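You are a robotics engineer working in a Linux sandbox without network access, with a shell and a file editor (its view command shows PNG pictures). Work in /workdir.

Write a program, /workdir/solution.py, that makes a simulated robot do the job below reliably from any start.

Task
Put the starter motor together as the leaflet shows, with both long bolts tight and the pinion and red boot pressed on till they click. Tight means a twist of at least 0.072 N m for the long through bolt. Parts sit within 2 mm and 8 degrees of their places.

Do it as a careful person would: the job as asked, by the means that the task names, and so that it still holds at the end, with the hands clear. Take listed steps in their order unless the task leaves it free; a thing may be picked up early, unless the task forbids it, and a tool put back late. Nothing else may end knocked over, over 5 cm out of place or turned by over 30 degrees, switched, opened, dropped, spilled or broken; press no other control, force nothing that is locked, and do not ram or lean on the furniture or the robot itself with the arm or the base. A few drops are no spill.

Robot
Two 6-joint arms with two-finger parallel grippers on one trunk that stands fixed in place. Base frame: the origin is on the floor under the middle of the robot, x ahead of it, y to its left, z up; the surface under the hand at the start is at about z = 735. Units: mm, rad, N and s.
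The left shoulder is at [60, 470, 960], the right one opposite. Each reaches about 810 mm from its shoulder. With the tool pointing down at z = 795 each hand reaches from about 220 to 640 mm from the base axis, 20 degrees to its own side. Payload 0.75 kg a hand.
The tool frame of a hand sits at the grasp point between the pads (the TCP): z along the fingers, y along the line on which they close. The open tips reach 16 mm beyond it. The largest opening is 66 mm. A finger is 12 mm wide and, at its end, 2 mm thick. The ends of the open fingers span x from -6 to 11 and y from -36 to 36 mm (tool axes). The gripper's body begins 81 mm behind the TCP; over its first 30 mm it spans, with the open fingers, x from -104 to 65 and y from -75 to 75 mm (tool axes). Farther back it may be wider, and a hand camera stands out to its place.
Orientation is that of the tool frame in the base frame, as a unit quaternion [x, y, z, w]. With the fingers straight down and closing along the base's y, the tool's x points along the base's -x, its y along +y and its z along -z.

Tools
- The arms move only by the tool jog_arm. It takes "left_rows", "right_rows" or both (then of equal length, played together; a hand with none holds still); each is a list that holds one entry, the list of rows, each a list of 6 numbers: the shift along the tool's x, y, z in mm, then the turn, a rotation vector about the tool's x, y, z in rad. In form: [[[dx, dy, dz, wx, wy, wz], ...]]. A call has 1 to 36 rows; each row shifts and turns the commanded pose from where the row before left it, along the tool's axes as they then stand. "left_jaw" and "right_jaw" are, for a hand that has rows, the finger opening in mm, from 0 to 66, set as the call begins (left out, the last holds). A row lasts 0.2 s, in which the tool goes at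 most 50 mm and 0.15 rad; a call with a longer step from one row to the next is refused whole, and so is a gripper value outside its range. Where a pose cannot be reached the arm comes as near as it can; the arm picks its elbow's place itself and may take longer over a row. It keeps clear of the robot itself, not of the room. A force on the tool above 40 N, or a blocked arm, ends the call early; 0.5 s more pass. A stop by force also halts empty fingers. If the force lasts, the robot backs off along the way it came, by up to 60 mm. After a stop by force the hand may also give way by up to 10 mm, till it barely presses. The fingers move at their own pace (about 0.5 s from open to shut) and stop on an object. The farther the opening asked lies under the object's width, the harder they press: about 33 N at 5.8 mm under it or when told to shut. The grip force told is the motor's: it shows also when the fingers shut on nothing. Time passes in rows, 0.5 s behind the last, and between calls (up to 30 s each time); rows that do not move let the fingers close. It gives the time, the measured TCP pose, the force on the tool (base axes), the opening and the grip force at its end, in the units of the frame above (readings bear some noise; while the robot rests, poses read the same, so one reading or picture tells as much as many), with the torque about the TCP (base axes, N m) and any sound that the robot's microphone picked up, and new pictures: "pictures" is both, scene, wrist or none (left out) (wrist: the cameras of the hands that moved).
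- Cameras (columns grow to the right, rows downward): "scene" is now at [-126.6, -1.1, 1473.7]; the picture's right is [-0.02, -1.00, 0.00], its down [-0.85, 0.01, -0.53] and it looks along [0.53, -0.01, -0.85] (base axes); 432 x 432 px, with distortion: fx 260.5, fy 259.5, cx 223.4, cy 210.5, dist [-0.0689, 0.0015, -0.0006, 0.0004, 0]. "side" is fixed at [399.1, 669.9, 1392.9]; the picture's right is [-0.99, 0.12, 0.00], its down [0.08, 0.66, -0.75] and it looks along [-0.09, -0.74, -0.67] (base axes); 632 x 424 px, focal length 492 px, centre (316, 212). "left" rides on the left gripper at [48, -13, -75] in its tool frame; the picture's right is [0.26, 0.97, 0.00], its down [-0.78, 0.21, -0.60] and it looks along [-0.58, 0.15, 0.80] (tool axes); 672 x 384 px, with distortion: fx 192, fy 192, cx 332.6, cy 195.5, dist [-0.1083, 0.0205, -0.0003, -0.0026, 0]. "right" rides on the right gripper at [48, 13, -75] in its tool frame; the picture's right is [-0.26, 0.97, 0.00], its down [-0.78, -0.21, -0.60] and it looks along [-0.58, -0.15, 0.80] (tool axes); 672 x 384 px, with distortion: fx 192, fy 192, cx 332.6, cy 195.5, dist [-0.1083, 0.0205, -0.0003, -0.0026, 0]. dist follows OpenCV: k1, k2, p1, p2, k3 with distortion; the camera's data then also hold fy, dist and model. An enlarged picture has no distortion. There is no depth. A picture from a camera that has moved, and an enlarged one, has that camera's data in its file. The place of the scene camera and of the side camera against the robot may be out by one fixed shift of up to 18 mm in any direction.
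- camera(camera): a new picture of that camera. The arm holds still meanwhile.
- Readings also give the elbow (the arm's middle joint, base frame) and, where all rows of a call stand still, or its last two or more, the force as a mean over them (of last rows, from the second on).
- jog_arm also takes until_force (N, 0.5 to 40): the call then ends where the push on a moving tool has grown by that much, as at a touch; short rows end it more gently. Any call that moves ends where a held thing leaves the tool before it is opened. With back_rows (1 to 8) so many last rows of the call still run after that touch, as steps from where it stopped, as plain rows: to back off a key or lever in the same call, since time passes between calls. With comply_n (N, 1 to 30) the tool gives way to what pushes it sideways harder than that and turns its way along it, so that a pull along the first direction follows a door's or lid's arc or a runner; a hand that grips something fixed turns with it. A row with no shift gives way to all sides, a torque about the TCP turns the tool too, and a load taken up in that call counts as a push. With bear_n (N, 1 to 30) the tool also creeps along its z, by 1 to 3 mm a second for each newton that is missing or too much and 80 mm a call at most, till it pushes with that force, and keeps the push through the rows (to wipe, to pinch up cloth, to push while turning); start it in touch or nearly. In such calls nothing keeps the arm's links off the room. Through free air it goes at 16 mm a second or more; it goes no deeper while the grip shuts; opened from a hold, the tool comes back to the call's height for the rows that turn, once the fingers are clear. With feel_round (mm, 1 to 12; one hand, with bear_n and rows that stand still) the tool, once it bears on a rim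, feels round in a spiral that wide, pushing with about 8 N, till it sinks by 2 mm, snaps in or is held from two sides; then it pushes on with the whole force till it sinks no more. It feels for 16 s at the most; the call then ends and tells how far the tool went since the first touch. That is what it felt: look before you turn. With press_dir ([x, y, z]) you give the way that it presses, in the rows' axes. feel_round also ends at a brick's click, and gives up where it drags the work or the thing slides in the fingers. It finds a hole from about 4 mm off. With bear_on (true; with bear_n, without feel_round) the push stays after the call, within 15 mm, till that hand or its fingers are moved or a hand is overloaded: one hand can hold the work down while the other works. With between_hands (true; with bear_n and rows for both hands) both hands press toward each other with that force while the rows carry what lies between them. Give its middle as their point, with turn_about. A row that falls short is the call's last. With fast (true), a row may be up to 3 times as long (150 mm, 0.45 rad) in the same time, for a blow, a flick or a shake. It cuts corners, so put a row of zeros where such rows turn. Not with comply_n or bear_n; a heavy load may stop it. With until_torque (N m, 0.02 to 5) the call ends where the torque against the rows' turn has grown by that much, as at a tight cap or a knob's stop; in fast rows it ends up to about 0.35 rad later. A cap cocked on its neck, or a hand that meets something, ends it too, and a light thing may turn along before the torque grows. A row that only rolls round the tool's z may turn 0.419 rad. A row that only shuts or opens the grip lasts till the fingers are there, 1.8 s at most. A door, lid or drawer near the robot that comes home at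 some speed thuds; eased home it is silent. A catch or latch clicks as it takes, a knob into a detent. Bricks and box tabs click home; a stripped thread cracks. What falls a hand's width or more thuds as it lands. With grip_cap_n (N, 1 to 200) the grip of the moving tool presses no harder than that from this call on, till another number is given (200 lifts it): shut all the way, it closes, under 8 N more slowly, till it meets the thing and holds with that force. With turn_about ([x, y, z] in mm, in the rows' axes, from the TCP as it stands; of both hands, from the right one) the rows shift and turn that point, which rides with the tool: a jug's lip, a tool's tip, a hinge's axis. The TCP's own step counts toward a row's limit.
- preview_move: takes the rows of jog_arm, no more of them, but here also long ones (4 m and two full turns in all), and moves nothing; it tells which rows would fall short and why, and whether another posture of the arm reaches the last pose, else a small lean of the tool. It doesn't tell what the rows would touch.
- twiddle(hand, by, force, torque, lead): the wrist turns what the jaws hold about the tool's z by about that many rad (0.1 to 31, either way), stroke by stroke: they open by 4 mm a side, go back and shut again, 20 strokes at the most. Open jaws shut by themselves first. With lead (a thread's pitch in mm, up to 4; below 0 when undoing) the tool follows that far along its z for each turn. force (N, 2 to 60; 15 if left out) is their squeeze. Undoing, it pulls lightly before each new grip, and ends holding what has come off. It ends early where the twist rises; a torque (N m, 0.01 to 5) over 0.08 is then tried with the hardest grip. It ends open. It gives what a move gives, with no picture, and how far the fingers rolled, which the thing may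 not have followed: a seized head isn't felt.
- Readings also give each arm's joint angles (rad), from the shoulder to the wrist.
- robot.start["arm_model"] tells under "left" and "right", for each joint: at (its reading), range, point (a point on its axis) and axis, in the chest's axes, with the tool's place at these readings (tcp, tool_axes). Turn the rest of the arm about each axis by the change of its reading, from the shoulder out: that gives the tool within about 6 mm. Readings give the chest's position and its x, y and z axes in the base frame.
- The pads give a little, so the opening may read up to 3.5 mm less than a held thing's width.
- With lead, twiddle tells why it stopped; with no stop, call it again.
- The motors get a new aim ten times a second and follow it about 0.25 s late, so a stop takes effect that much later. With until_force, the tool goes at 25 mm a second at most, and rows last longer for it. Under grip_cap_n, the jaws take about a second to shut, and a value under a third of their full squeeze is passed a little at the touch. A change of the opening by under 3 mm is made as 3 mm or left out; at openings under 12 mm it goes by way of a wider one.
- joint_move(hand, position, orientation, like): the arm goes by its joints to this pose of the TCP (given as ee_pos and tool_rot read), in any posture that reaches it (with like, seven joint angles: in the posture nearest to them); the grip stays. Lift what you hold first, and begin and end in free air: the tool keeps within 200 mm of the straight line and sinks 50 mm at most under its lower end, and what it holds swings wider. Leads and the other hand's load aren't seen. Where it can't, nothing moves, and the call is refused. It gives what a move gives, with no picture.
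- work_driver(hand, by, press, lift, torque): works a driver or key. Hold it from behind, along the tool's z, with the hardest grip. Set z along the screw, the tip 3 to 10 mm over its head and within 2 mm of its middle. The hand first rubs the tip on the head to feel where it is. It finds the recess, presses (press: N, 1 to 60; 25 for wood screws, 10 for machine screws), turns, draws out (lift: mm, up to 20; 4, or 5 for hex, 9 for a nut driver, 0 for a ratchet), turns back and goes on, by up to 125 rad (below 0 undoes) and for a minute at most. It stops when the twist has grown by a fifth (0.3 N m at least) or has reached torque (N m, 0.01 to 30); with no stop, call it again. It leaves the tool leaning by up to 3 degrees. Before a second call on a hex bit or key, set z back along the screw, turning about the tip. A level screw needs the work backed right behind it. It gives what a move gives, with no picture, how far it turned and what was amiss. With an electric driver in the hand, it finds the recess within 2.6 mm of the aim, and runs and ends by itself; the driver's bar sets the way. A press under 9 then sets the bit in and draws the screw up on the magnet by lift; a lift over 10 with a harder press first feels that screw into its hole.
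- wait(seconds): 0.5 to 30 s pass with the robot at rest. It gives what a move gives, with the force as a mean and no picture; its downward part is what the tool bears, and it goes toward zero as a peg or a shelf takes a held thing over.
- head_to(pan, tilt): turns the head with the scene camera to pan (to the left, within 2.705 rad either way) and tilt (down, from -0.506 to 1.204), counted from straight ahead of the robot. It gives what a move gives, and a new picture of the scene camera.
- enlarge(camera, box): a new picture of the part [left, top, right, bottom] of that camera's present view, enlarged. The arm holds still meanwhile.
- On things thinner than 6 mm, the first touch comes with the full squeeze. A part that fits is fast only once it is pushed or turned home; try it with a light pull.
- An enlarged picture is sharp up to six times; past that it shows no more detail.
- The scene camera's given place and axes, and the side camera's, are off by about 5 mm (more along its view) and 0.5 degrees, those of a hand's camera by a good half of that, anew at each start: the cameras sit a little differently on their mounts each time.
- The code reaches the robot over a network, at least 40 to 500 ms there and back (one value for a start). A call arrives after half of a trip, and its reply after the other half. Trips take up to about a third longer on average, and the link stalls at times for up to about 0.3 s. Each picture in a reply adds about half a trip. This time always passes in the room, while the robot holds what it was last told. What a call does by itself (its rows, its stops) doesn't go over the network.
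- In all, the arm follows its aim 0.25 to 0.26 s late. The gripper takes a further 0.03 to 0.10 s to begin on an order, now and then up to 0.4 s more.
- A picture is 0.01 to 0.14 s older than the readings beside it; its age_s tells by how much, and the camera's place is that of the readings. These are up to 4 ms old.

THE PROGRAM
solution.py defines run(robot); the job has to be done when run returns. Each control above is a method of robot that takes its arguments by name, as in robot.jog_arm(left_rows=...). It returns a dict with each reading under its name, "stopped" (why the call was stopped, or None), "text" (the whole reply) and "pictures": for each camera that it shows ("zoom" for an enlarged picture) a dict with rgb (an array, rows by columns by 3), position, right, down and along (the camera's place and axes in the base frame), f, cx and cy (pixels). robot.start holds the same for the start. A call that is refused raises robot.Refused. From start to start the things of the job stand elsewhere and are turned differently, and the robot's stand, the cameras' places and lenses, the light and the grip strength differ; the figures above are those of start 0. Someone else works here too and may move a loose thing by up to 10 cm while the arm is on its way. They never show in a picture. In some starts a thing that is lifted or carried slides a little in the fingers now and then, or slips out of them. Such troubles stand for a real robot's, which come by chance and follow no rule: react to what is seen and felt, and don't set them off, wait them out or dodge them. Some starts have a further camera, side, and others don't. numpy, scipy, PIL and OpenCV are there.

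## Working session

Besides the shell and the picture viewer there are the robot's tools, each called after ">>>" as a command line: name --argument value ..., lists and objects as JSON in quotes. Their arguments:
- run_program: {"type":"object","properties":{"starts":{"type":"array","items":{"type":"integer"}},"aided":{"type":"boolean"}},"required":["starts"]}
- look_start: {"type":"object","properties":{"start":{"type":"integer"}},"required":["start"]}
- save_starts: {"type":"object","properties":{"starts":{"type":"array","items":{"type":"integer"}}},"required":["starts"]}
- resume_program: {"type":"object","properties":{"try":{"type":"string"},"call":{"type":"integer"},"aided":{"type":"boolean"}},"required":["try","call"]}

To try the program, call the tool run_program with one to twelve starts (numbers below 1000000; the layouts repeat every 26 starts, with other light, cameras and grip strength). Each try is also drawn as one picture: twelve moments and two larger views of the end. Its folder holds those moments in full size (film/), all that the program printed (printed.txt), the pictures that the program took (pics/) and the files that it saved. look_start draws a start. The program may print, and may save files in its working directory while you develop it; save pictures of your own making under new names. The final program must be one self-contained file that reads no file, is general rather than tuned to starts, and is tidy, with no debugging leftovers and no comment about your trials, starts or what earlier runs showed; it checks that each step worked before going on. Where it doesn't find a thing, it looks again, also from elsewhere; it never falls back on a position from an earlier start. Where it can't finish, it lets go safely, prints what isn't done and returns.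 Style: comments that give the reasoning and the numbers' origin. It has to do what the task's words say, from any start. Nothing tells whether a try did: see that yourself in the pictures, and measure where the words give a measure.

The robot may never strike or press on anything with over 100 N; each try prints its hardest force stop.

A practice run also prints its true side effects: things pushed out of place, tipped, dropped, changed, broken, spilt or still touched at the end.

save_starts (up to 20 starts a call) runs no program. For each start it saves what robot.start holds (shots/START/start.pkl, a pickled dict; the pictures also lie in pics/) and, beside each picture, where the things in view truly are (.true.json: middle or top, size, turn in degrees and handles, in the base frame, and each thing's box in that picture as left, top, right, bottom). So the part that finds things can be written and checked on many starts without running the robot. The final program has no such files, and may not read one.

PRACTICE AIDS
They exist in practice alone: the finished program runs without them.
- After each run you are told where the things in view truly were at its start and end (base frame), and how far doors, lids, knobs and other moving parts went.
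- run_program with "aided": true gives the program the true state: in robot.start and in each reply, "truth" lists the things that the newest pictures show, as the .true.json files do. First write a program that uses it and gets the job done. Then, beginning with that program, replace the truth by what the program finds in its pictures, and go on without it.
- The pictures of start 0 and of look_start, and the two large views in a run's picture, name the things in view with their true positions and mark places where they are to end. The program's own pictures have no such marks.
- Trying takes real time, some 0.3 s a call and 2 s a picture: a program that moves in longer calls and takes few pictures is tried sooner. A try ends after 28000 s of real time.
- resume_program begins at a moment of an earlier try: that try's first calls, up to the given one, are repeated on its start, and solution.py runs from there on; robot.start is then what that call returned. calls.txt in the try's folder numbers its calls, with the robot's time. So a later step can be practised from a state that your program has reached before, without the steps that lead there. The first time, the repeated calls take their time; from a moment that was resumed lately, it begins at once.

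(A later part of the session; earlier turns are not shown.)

View /tmp/a.png

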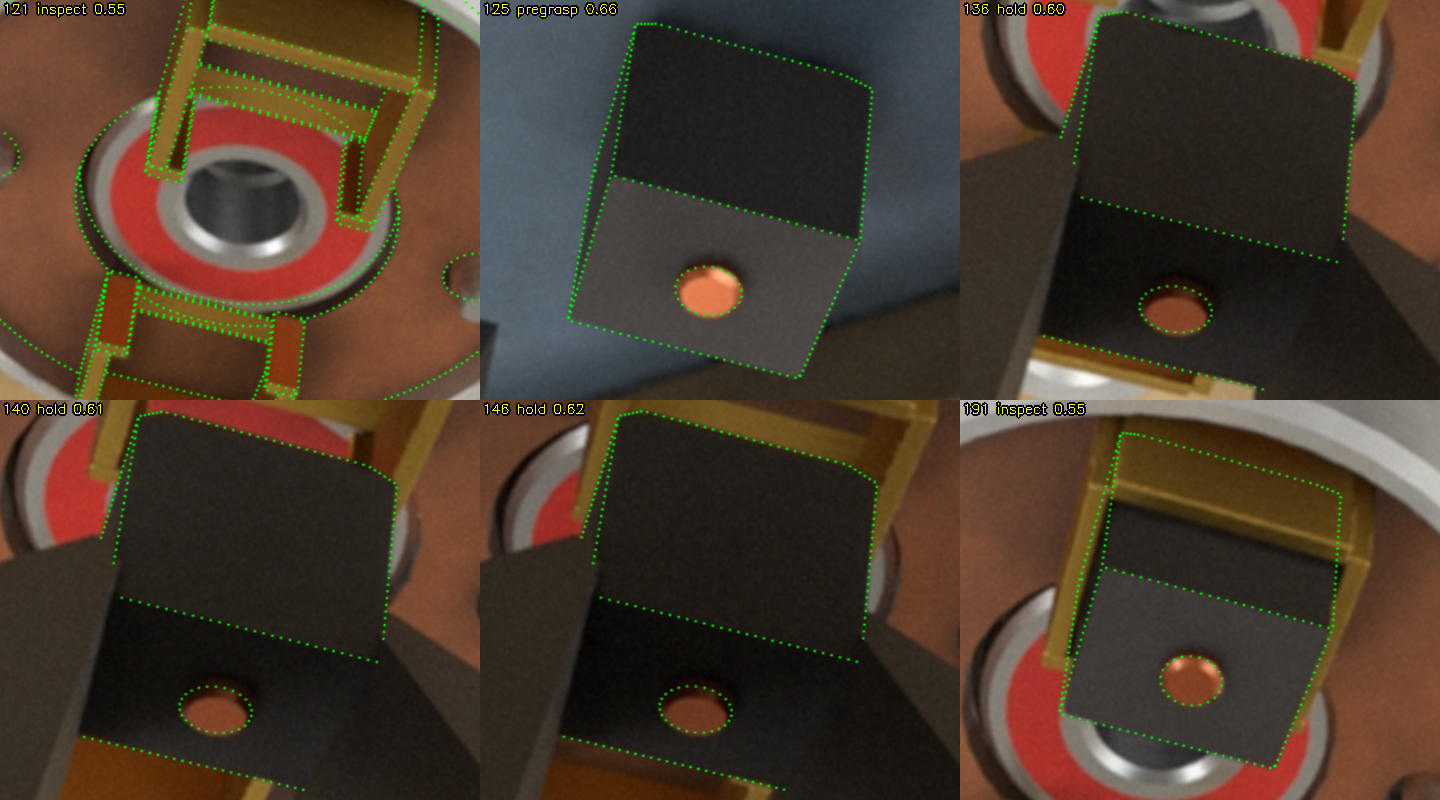

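```bash
cd /workdir; ls; wc -l src/*; cat dev/build.sh; cat dev/t7.py
```

```text
bak
dev
pics
runs
shots
solution.py
src
start0
   83 src/a_geom.py
  183 src/b_shapes.py
  207 src/c_view.py
   39 src/d_hand.py
  286 src/e_arm.py
  146 src/f_parts.py
  133 src/g_room.py
   80 src/h_calibrate.py
  181 src/i_find.py
  153 src/j_plan.py
  490 src/k_work.py
 1981 total
#!/bin/bash
# build.sh [test file]  : solution.py = src parts (+ dev helpers + test)
cd /workdir
if [ -z "$1" ]; then cat src/[a-z]_*.py > solution.py; else cat src/[a-y]_*.py dev/helpers.py "$1" > solution.py; fi
python3 -m py_compile solution.py && rm -rf __pycache__
def run(robot):
    robot=Recorder(robot); job=JOB[0]=Job(robot)
    try:
        job.get_ready()
        for step in STEPS[:11]:
            note('begin',step.kind); job.carry_out(step); save(robot)
        note('end'); job.tighten(job.fitted[-1] if job.fitted[-1].kind is BOLT else [p for p in job.fitted if p.kind is BOLT][0])
    except Exception as e: print(traceback.format_exc()[-500:])
    save(robot); print('cpu %.0f'%time.process_time())
```

```bash
cd /workdir; cat src/k_work.py
```

```text
# ---------------------------------------------------------------------------
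# The leaflet's steps
# ---------------------------------------------------------------------------

class Step(NamedTuple):
    kind: Kind
    seat: tuple  # where its foot belongs, in the bracket's frame
    guide: Kind  # the part that it has to get into or over
    mouth: float  # how high over the seat it gets to the first tight place
    clear: float  # how high over the seat it is clear of all the rest
    inside: float  # below this height it is past the last tight place, and may be let go
    squeeze: float = 200  # N; 200 is all that the gripper has
    most_lean: float = 48
    cant: float = 0  # degrees; the ring is tipped up so that the finger inside it passes the armature

    @property
    def release(self):
        """A height at which the hand must have room to let go."""
        return self.mouth + 2 if self.cant else min(self.inside - 0.7, 4)


STEPS = [
    Step(BEARING, (0, 0, 8.1), BRACKET, 4.3, 16, 3.0),
    Step(HOLDER, (0, 0, 12.8), BRACKET, 6.2, 12, 4.2),
    Step(BRUSH, (0, BOX, 15.0), HOLDER, 7, 10, 4.8, most_lean=54),
    Step(BRUSH, (0, -BOX, 15.0), HOLDER, 7, 14, 4.8, most_lean=54),
    Step(ARMATURE, (0, 0, 2.5), BRACKET, 12.6, 26, 3.0),
    Step(RING, (0, 0, 10.1), BRACKET, 8.5, 94, 4.8, most_lean=30, cant=22),
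    Step(HOUSING, (0, 0, 13), ARMATURE, 35, 91, 2.5),
    Step(SHIM, (0, 0, 66.7), ARMATURE, 35.6, 38, 6.0, 10),
    Step(COVER, (0, 0, 64.3), ARMATURE, 38, 40, 2.5),
    Step(BOLT, (0, EAR, 4.5), COVER, 69.7, 72, 8.0),
    Step(BOLT, (0, -EAR, 4.5), COVER, 69.7, 75, 8.0),
    Step(PINION, (0, 0, 90), ARMATURE, 12.3, 14, 9.0),
    Step(BOOT, (STUD, 0, 10.1), BRACKET, 12.4, 14, 9.0, most_lean=57)]
# The large and the plain are looked for first, so that the small are not mistaken for bits of them.
SEARCH_ORDER = [BRACKET, COVER, HOUSING, ARMATURE, BOOT, RING, HOLDER, BEARING, SHIM, BOLT, PINION, BRUSH]
# A soft arm that presses down also slides away from its shoulder. So a part comes down a little short
# of its hole and slides in. For each try: by how much short, and how far to the side (mm).
TRIES = [(1.1, 0), (1.1, 0), (0.3, 0), (1.9, 0), (1.1, 0.6), (1.1, -0.6), (0, 0), (1.1, 0), (2.5, 0), (0.7, 0)]
HEAD = 71.2  # the height on a bolt at which the fingertips take it: 1.4 mm over its head's underside
LEAD = 0.8  # of an M5 thread, mm a turn
STROKE = 5.6  # rad; the wrist rolls by 3.05 either way
AWKWARD = 24  # a plan that costs more than this is weighed against a detour
SEEN = 0.38  # a part is there if this share of its edges is; true fits give 0.45 to 0.7


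class Hold:
    """A part in a hand."""

    def __init__(self, arm, part, grasp):
        self.arm, self.part, self.grasp, self.source = arm, part, grasp, part.T
        self.in_tool, self.cant = inv(arm.tool) @ part.T, np.eye(4)
        # The fingers have drawn it to their middle.
        self.in_tool[1, 3] -= apply(self.in_tool, grasp.point)[1]

    @property
    def T(self):
        return self.arm.tool @ self.in_tool

    @property
    def hull(self):
        kind = self.part.kind
        ends = [(kind.radius * math.cos(a), kind.radius * math.sin(a), z)
                for a in np.arange(12) * 30 * DEG for z in (0, kind.height)]
        return Hull(apply(self.in_tool, ends), False)

    @property
    def uncanted(self):
        return self.T @ inv(self.cant)

    def tool_for(self, T):
        return T @ self.cant @ inv(self.in_tool)


class Job:
    def __init__(self, robot):
        self.robot, self.room = robot, Room()
        self.arms = [Arm(robot, side) for side in ("left", "right")]
        self.bracket = Part(BRACKET)
        self.room.parts = [self.bracket] + [Part(step.kind) for step in STEPS]
        self.misses = []  # (kind, place) where a close look did not find it
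        self.scene = self.hold = None

    # -- finding

    def get_ready(self):
        for arm in self.arms:
            self.room.park(arm)
        self.scene = View(self.robot.head_to(pan=0.0, tilt=0.9)["pictures"]["scene"])
        survey = Survey(overview(self.robot, "scene", self.scene))
        board = survey.board()
        if board.share < SEEN:
            raise Trouble("the parts board is not in sight")
        # The board lies level on the bench and its size is known: that corrects the camera's given place.
        self.room.board = pose([*board.T[:2, 3], BOARD_Z]) @ spin(heading(board.T))
        for view in (self.scene, survey.view):
            view.T = self.room.board @ inv(board.T) @ view.T
        leaflet = survey.leaflet()
        if leaflet is not None:
            self.room.walls.append(Hull(apply(leaflet, LEAFLET.corners), False))
        self.take_stock(survey)
        if self.bracket.T is None:
            raise Trouble("the end bracket is not in sight")
        self.bracket.T = pose([*self.bracket.T[:2, 3], BOARD_Z]) @ spin(heading(self.bracket.T))
        self.bracket.in_motor = np.eye(4)
        for arm in self.arms:
            self.use(arm)
            calibrate(arm, self.room, self.bracket)

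    def use(self, arm):
        for other in self.arms:
            if other is not arm:
                self.room.park(other)

    def missed(self, kind, place):
        return sum(k is kind and np.linalg.norm(p - place) < 12 for k, p in self.misses)

    def take_stock(self, survey, only=None):
        """Place the loose parts by a survey, or only this one."""
        room = self.room
        wanted = [only] if only else [p for p in room.parts if p.in_motor is None]
        for part in room.parts:
            if part.T is not None and part not in wanted:
                survey.take(part.body, 2)
        for part in sorted(wanted, key=lambda p: SEARCH_ORDER.index(p.kind)):
            part.T = next((T for score, share, T in survey.candidates(part.kind, room)
                           if score > 0.03 and self.missed(part.kind, apply(T, part.kind.middle)) < 2), None)
            if part.T is not None:
                survey.take(part.body, 2)
        if not only:
            for body in [p.body for p in room.parts if p.T is not None] + [(FIXTURES, room.board), (room.walls, np.eye(4))]:
                survey.take(body, 6)
            room.clutter = survey.clutter()

    def search(self, part):
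        """Look over the bench from the head; failing that, from the hands, which see behind things."""
        for arm in self.arms:
            self.room.park(arm)
        self.take_stock(Survey(overview(self.robot, "scene", self.scene)))
        for x, y in itertools.product((70, -40), (150, -150, 300, 0, -300)):
            if part.T is not None:
                return
            arm, spot = self.viewpoint(apply(self.room.board, (x, y, 0)), 150, 0)
            self.room.travel(arm, spot, jaw=66)
            view = arm.view_of(self.robot.camera(camera=arm.side)["pictures"][arm.side])
            survey = Survey(overview(self.robot, arm.side, view))
            survey.take(view.hand, 3)
            self.take_stock(survey, part)

    def viewpoint(self, point, distance, yaw, arms=None):
        """The arm and pose that look at a point most easily; the other arm makes way."""
        yaws, tilts = [yaw + d for d in (0, -25, 25, -50, 50)], [12, 6, 18, 24, 30, 36, 42, 48]
        for farther in (0, 30, 60):
            spots = [(*spot, arm) for arm in arms or self.arms
                     for spot in itertools.islice(self.room.viewpoints(arm, point, distance + farther, yaws, tilts), 1)]
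            if spots:
                _, T, arm = min(spots, key=lambda spot: spot[0])
                self.use(arm)
                return arm, T
        raise Trouble("a place is out of both hands' sight")

    def surroundings(self, view, part):
        return [view.hand] + self.room.bodies([part], part.centre)

    def frame(self, part, T, margin):
        """Points to frame what shows of a part at T."""
        points = apply(T, part.kind.outline)
        if part.kind is BOLT and self.room.on_rest(BOLT, T):
            points = apply(T, [Z * 55, Z * BOLT.height])
        return (points[:, None] + margin * CUBE_DIRECTIONS).reshape(-1, 3)

    def locate(self, part):
        """Find out from close by how a loose part lies."""
        for _ in range(6):
            if part.T is None:
                self.search(part)
            if part.T is None:
                break
            top = np.r_[part.centre[:2], apply(part.T, part.kind.outline)[:, 2].max()]
            arm, spot = self.viewpoint(top, 45, 50 * self.missed(part.kind, part.centre))
            self.room.travel(arm, spot, jaw=66)
            view = arm.look(self.frame(part, part.T, 16))
            fit = recognise(part.kind, part.T, view, self.room, self.surroundings(view, part), 15)
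            note("locate", part.kind, view, fit)
            if fit.share > SEEN:
                part.T = fit.T
                return
            self.misses.append((part.kind, part.centre))
            part.T = None
        raise Trouble(f"the {part.kind.name} is not to be found")

    # -- picking up

    def pick(self, part, plan, squeeze):
        arm, grasp, kind = plan.arm, plan.grasp, part.kind
        self.use(arm)
        T = part.T @ grasp.T
        tips = apply(T, (TIP_MIDDLE, 0, TIP))
        above = min(apply(part.T, kind.outline)[:, 2].max() - tips[2], 25) + 9
        self.room.travel(arm, pose(approach(T) * above) @ T, margin=10, jaw=grasp.opening)
        # A last look, from almost where the hand will grip, takes out the arm's own errors.
        view = arm.look(self.frame(part, part.T, 6))
        others = self.surroundings(view, part)
        fit = match(kind.solids, [part.T], view, 5, [3, 3, 3, 0.01, 0.01, 0.05], others, start=5.5)
        note("pregrasp", kind, view, fit)
        if fit.share < SEEN:
            raise Trouble(f"the {kind.name} is not where it was")
        part.T = fit.T if kind.fold else nearest_alike(kind, fit.T, part.T)
        T, point = part.T @ grasp.T, apply(inv(grasp.T), grasp.point)
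        arm.go(pose(approach(T) * above / 2) @ T)
        arm.go(T)
        arm.settle(T, point, across=0.9, along=0.6, tries=6)
        note("grasp", kind, miss=apply(arm.tool, point) - apply(T, point))
        arm.set_jaw(0, rows=1, grip_cap_n=squeeze)
        arm.set_jaw(0, rows=3)
        note("shut", kind, width=arm.width)
        if not grasp.holds(arm.width):
            raise Trouble(f"the fingers shut to {arm.width:.1f} mm on the {kind.name}")
        self.hold = Hold(arm, part, grasp)
        lift = 56 if kind is BOLT and self.room.on_rest(kind, part.T) else 18
        part.T = None
        arm.go(up(lift) @ arm.tool)
        self.check_hold()

    def check_hold(self):
        """See how the part sits in the fingers; it may have slid since the last look."""
        hold = self.hold
        arm, kind = hold.arm, hold.part.kind
        if not hold.grasp.holds(arm.width):
            raise Trouble(f"the {kind.name} has left the fingers")
        view = arm.look(self.frame(hold.part, hold.T, 4))
        others = [view.hand] + self.room.bodies([hold.part], hold.T[:3, 3])
        # Between flat fingers it can shift along them and swing about the closing line, but little else.
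        axes = np.kron(np.eye(2), arm.tool[:3, :3])
        grip = apply(hold.T, hold.grasp.point)
        solids = [Placed(solid, pose(-hold.grasp.point)) for solid in kind.solids]
        T = pose(grip, hold.T[:3, :3])
        spread = axes @ np.diag(np.square([2, 0.5, 2, 0.02, 0.05, 0.03])) @ axes.T
        fit = match(solids, [T], view, 2.5, spread, others, start=5.5)
        if fit.share < SEEN:
            swings = [pose(grip, rot(axes[:3, 1] * a * DEG) @ T[:3, :3]) for a in range(-36, 37, 6)]
            swung = match(solids, swings, view, 8, 4 * spread, others, 3)
            fit = swung if swung.share > max(SEEN, fit.share + 0.07) else fit
        fit = fit._replace(T=fit.T @ pose(-hold.grasp.point))
        note("hold", kind, view, fit, change=gap(hold.in_tool, inv(view.tool) @ fit.T))
        if fit.share < SEEN - 0.08:
            raise Trouble(f"the {kind.name} is not seen in the fingers")
        hold.in_tool = inv(view.tool) @ fit.T

    # -- the motor

    @property
    def fitted(self):
        return [p for p in self.room.parts if p.in_motor is not None]

    def guide(self, step):
        return next(p for p in self.fitted if p.kind is step.guide)

    def sight_motor(self, arm, point, guide=None):
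        """Take the motor's place afresh from a picture of what lies round this point of it."""
        view = arm.look(np.vstack([ball(point, 24), ball(self.bracket.centre, 30)]))
        hidden = [view.hand] + ([(self.hold.part.kind.solids, self.hold.T)] if self.hold else [])
        hidden += self.room.bodies(self.fitted, point)
        solids = [Placed(solid, p.in_motor) for p in self.fitted for solid in p.kind.solids]
        level = pose(self.bracket.T[:3, 3]) @ spin(heading(self.bracket.T))
        fit = match(solids, [level], view, 3, [2, 2, 2, 0.004, 0.004, 0.02], hidden, start=4)
        note("motor", BRACKET, view, fit, solids=solids, change=gap(self.bracket.T, fit.T))
        if fit.share < 0.3:
            raise Trouble("the motor is not where it was")
        for part in self.fitted:
            part.T = fit.T @ part.in_motor
        if guide is not None and guide is not self.bracket:
            self.refit(guide, view, hidden)
        return view

    def refit(self, part, view, hidden):
        """A fitted part has some play: the armature leans in its bearing, the others shift and turn."""
        spread = [0.2, 0.2, 0.2, 0.012, 0.012, 0.01] if part.kind is ARMATURE else [0.4, 0.4, 0.1, 0.003, 0.003, 0.02]
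        fit = fit_edges(part.kind.solids, part.T, [view], spread, hidden + [p.body for p in self.fitted if p is not part], 5.5)
        note("refit", part.kind, view, fit, change=gap(part.T, fit.T))
        if fit.share > SEEN and fit.length > 100:
            part.T, part.in_motor = fit.T, inv(self.bracket.T) @ fit.T

    def course(self, step, height):
        """The pose of a step's part at this height over its seat."""
        guide, seat = self.guide(step), np.array(step.seat, float)
        # The guide's mouth may lie off its ideal place; the armature gives way as the part goes down.
        mouth = (*seat[:2], ARMATURE.height if step.guide is ARMATURE else 0)
        off = apply(guide.in_motor, mouth) - mouth
        share = min(max(height, 0) / step.mouth, 1) if step.guide is ARMATURE else 1
        turn = heading(guide.in_motor) if step.guide is HOLDER else 0
        return self.bracket.T @ pose(seat + off * [share, share, 0] + Z * height) @ spin(turn)

    def aim(self, T):
        """The tool pose that puts the held part at T, or at what counts as T, with the least turn."""
        return self.hold.tool_for(nearest_alike(self.hold.part.kind, T, self.hold.uncanted))

    def height(self, step):
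        return apply(inv(self.bracket.T), self.hold.uncanted[:3, 3])[2] - step.seat[2]

    def lower(self, step, first):
        """Go down by way of the pose `first`, in short moves that keep the push under 8 N,
        until the part goes no farther. Returns the height reached."""
        arm = self.hold.arm
        way = arm.line(self.aim(first))
        while True:
            height = self.height(step)
            arm.follow(way + arm.line(self.aim(self.course(step, max(height - 6.5, -3.5))), *way[-1:]), free=False)
            way = []
            note("lower", step.kind, h=self.height(step), off=gap(self.course(step, self.height(step)), self.hold.T)[:2], F=arm.force)
            if self.height(step) > height - 0.8 or self.height(step) < 0.8:
                return self.height(step)

    def insert(self, step, plan):
        hold, arm = self.hold, self.hold.arm
        turn, hold.cant = spin(heading(inv(self.course(step, 0)) @ plan.target)), hold.grasp.cant(step.cant)
        self.room.travel(arm, hold.tool_for(self.course(step, step.clear + 9) @ turn), [hold.hull], margin=8)
        self.check_hold()
        self.sight_motor(arm, self.course(step, step.mouth)[:3, 3], self.guide(step))
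        arm.go(self.aim(self.course(step, step.clear + 3)))
        if step.cant:
            return self.hover(step)
        outward, level = unit((hold.T[:3, 3] - arm.shoulder) * [1, 1, 0]), step.mouth
        for short, aside in TRIES:
            shift = pose(aside * np.cross(Z, outward) - short * outward)
            arm.go(self.aim(shift @ self.course(step, level + 4.5)))
            self.check_hold()
            self.sight_motor(arm, self.course(step, level)[:3, 3], self.guide(step))
            arm.settle(self.aim(shift @ self.course(step, level + 3)), hold.in_tool[:3, 3], across=0.6, along=1.5)
            note("settled", step.kind, off=gap(shift @ self.course(step, level + 3), hold.T)[:3])
            level = self.lower(step, shift @ self.course(step, level))
            if level < step.inside:
                return
        raise Trouble(f"the {step.kind.name} does not go in")

    def hover(self, step):
        """A finger inside the ring cannot pass the spigot: the ring is let go just above it."""
        hold = self.hold
        for height in (step.mouth + 30, step.mouth + 5):
            hold.arm.go(self.aim(self.course(step, height)))
            self.check_hold()
            self.sight_motor(hold.arm, self.course(step, step.mouth)[:3, 3])
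        hold.arm.settle(self.aim(self.course(step, step.mouth + 1)), apply(hold.in_tool, hold.grasp.point), 0.4, 0.8, 8)
        note("settled", step.kind, off=gap(self.course(step, step.mouth + 1), hold.uncanted)[:3])

    def press_home(self, step):
        """Push straight down, harder and harder, until the part clicks. The joints' commands are set
        off by what the push will bend them, so that the hand pushes nowhere but down."""
        arm = self.hold.arm
        try:
            for push in (6, 12, 18, 24, 30, 35):
                arm.load = -push
                arm.follow(arm.line(self.aim(self.course(step, 0))), free=False)
                note("press", step.kind, push=push, h=self.height(step), F=arm.force, off=gap(self.course(step, 0), self.hold.T), text=arm.reply['text'].split('\n')[-3:])
                if "click" in arm.reply["text"]:
                    return
        finally:
            arm.load = 0.0
        raise Trouble(f"the {step.kind.name} does not click")

    def reach_over(self, bolt):
        """Bring the arm that stands upright most easily over a bolt, with its wrist wound back."""
        head = apply(bolt.T, Z * HEAD)
        spots = [(arm, tilt, pose(head, hand_axes(math.atan2(*(head - arm.shoulder)[1::-1]), tilt * DEG)) @ up(-TIP))
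                 for arm in self.arms for tilt in range(0, 16, 2)]
        arm, _, T = min(spots, key=lambda spot: spot[0].strain(spot[2]) + 10 * spot[1])
        self.use(arm)
        self.room.travel(arm, arm.within_reach(up(30) @ T), margin=15, jaw=19)
        arm.roll(-STROKE / 2 - arm.rolled)
        arm.go(arm.within_reach(up(8) @ T @ spin(-STROKE / 2)))
        return arm, T @ spin(-STROKE / 2)

    def take_head(self, arm, bolt, T, squeeze):
        """Shut the fingertips on a bolt's head, which has to lie on the axis of the wrist."""
        for _ in range(4):
            view = self.sight_motor(arm, apply(bolt.T, Z * HEAD))
            fit = fit_edges(BOLT.solids, bolt.T, [view], [0.2, 0.2, 0.8, 0.003, 0.003, 0.001], self.surroundings(view, bolt))
            note("head", BOLT, view, fit, z=(inv(self.bracket.T) @ fit.T)[2, 3], was=bolt.in_motor[2, 3])
            T = pose(apply(fit.T, Z * HEAD), T[:3, :3]) @ up(-TIP)
            arm.settle(T, Z * TIP, across=1.0, along=0.7, tries=10)
            arm.set_jaw(0, rows=1, grip_cap_n=squeeze)
            note("nip", BOLT, miss=apply(arm.tool, Z * TIP) - apply(T, Z * TIP), w=arm.width)
            if 7 < arm.width < 9.5:
                return
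            arm.set_jaw(19, rows=1)
            arm.go(up(3) @ T)
        raise Trouble("the fingers miss the bolt's head")

    def stroke(self, arm, bolt, angle, push, torque):
        """Turn the bolt while pressing on it. Returns whether it met the torque."""
        arm.load, start = -push, arm.rolled
        arm.follow([arm.q], free=False)
        arm.roll(angle, until_torque=torque)
        arm.load, met = 0.0, arm.reply["stopped"]
        note("stroke", BOLT, turned=arm.rolled - start, twist=arm.twist, F=arm.force, w=arm.width, met=met)
        bolt.in_motor = up((start - arm.rolled) * LEAD / (2 * math.pi)) @ bolt.in_motor
        arm.find_aim()
        arm.follow([arm.q], free=False)
        arm.set_jaw(19, rows=1)
        arm.roll(-STROKE / 2 - arm.rolled)
        return met

    def let_go(self):
        """Take the push off, open a little and leave upward."""
        hold, arm = self.hold, self.hold.arm
        arm.follow([arm.q], free=False)
        hold.part.T, self.hold = hold.T, None
        arm.set_jaw(min(hold.grasp.width + RELEASE, 66), grip_cap_n=200)
        tips = apply(arm.tool, (TIP_MIDDLE, 0, TIP))
        above = min(apply(hold.part.T, hold.part.kind.outline)[:, 2].max() - tips[2], 25) + 6
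        arm.go(pose(approach(arm.tool) * above) @ arm.tool)
        arm.go(up(15) @ arm.tool, jaw=66)

    def inspect(self, step, part, arm):
        """How far the part lies from its seat: sideways, in height, and in tilt."""
        self.sight_motor(arm, part.centre)
        view = arm.look(self.frame(part, part.T, 6))
        others = self.surroundings(view, part)
        seated = self.course(step, 0)
        if part.kind is PINION:
            seated = seated @ spin(heading(inv(seated) @ part.T))
        left = nearest_alike(part.kind, part.T, seated)
        fit = match(part.kind.solids, [seated, left], view, 2, [1.5, 1.5, 2, 0.03, 0.03, 0.05], others, start=5.5)
        note("inspect", part.kind, view, fit, off=gap(pose(step.seat), inv(self.bracket.T) @ fit.T))
        part.T = fit.T
        return fit

    def fetch(self, step, part):
        """Take the part in a grasp that will do for its seat; if need be, it is first laid down another way."""
        for _ in range(5):
            self.locate(part)
            targets = look_alikes(step.kind, self.course(step, step.release))
            wish = targets, step.clear + 9, step.most_lean, step.cant
            plan = plan_move(self.room, self.arms, part, part.T, *wish)
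            detour = (not plan or plan.cost > AWKWARD) and plan_detour(self.room, self.arms, part, *wish)
            if plan and not (detour and detour.cost + EXTRA_MOVE < plan.cost):
                note("plan", step.kind, cost=plan.cost, arm=plan.arm.side, lean=plan.grasp.lean)
                self.pick(part, plan, step.squeeze)
                return plan
            if not detour:
                break
            note("detour", step.kind, cost=detour.cost, arm=detour.arm.side, lean=detour.grasp.lean)
            self.pick(part, detour, step.squeeze)
            self.put_down(detour.target)
        raise Trouble(f"there is no way to take hold of the {step.kind.name}")

    def assemble(self, step):
        part = min((p for p in self.room.parts if p.kind is step.kind and p.in_motor is None),
                   key=lambda p: np.inf if p.T is None else -p.centre[1])
        plan = self.fetch(step, part)
        self.insert(step, plan)
        if step.kind in (PINION, BOOT):
            self.press_home(step)
        self.let_go()
        self.inspect(step, part, plan.arm)
        part.in_motor = inv(self.bracket.T) @ part.T

    def put_down(self, T):
        hold, hold.cant = self.hold, np.eye(4)
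        self.room.travel(hold.arm, hold.tool_for(up(14) @ T), [hold.hull], margin=8)
        self.check_hold()
        for height in (6, 1, -4):
            hold.arm.go(hold.tool_for(up(height) @ T), free=height > 3)
        self.let_go()

    def recover(self):
        """After a mishap: put back what is still held, and take the hands up out of the parts."""
        for arm in self.arms:
            if arm.tool[2, 3] < BOARD_Z + 130:
                arm.find_aim()
                arm.go(arm.within_reach(up(40) @ arm.tool))
        if self.hold:
            try:
                self.check_hold()
                self.put_down(self.hold.source)
            except Trouble:
                self.hold = None

    def carry_out(self, step):
        for attempt in range(2):
            try:
                return self.assemble(step)
            except Trouble as trouble:
                print(f"Trying again: {trouble}.")
                note("trouble", step.kind, why=str(trouble))
                self.recover()
        raise Trouble(f"the {step.kind.name} could not be fitted")
```

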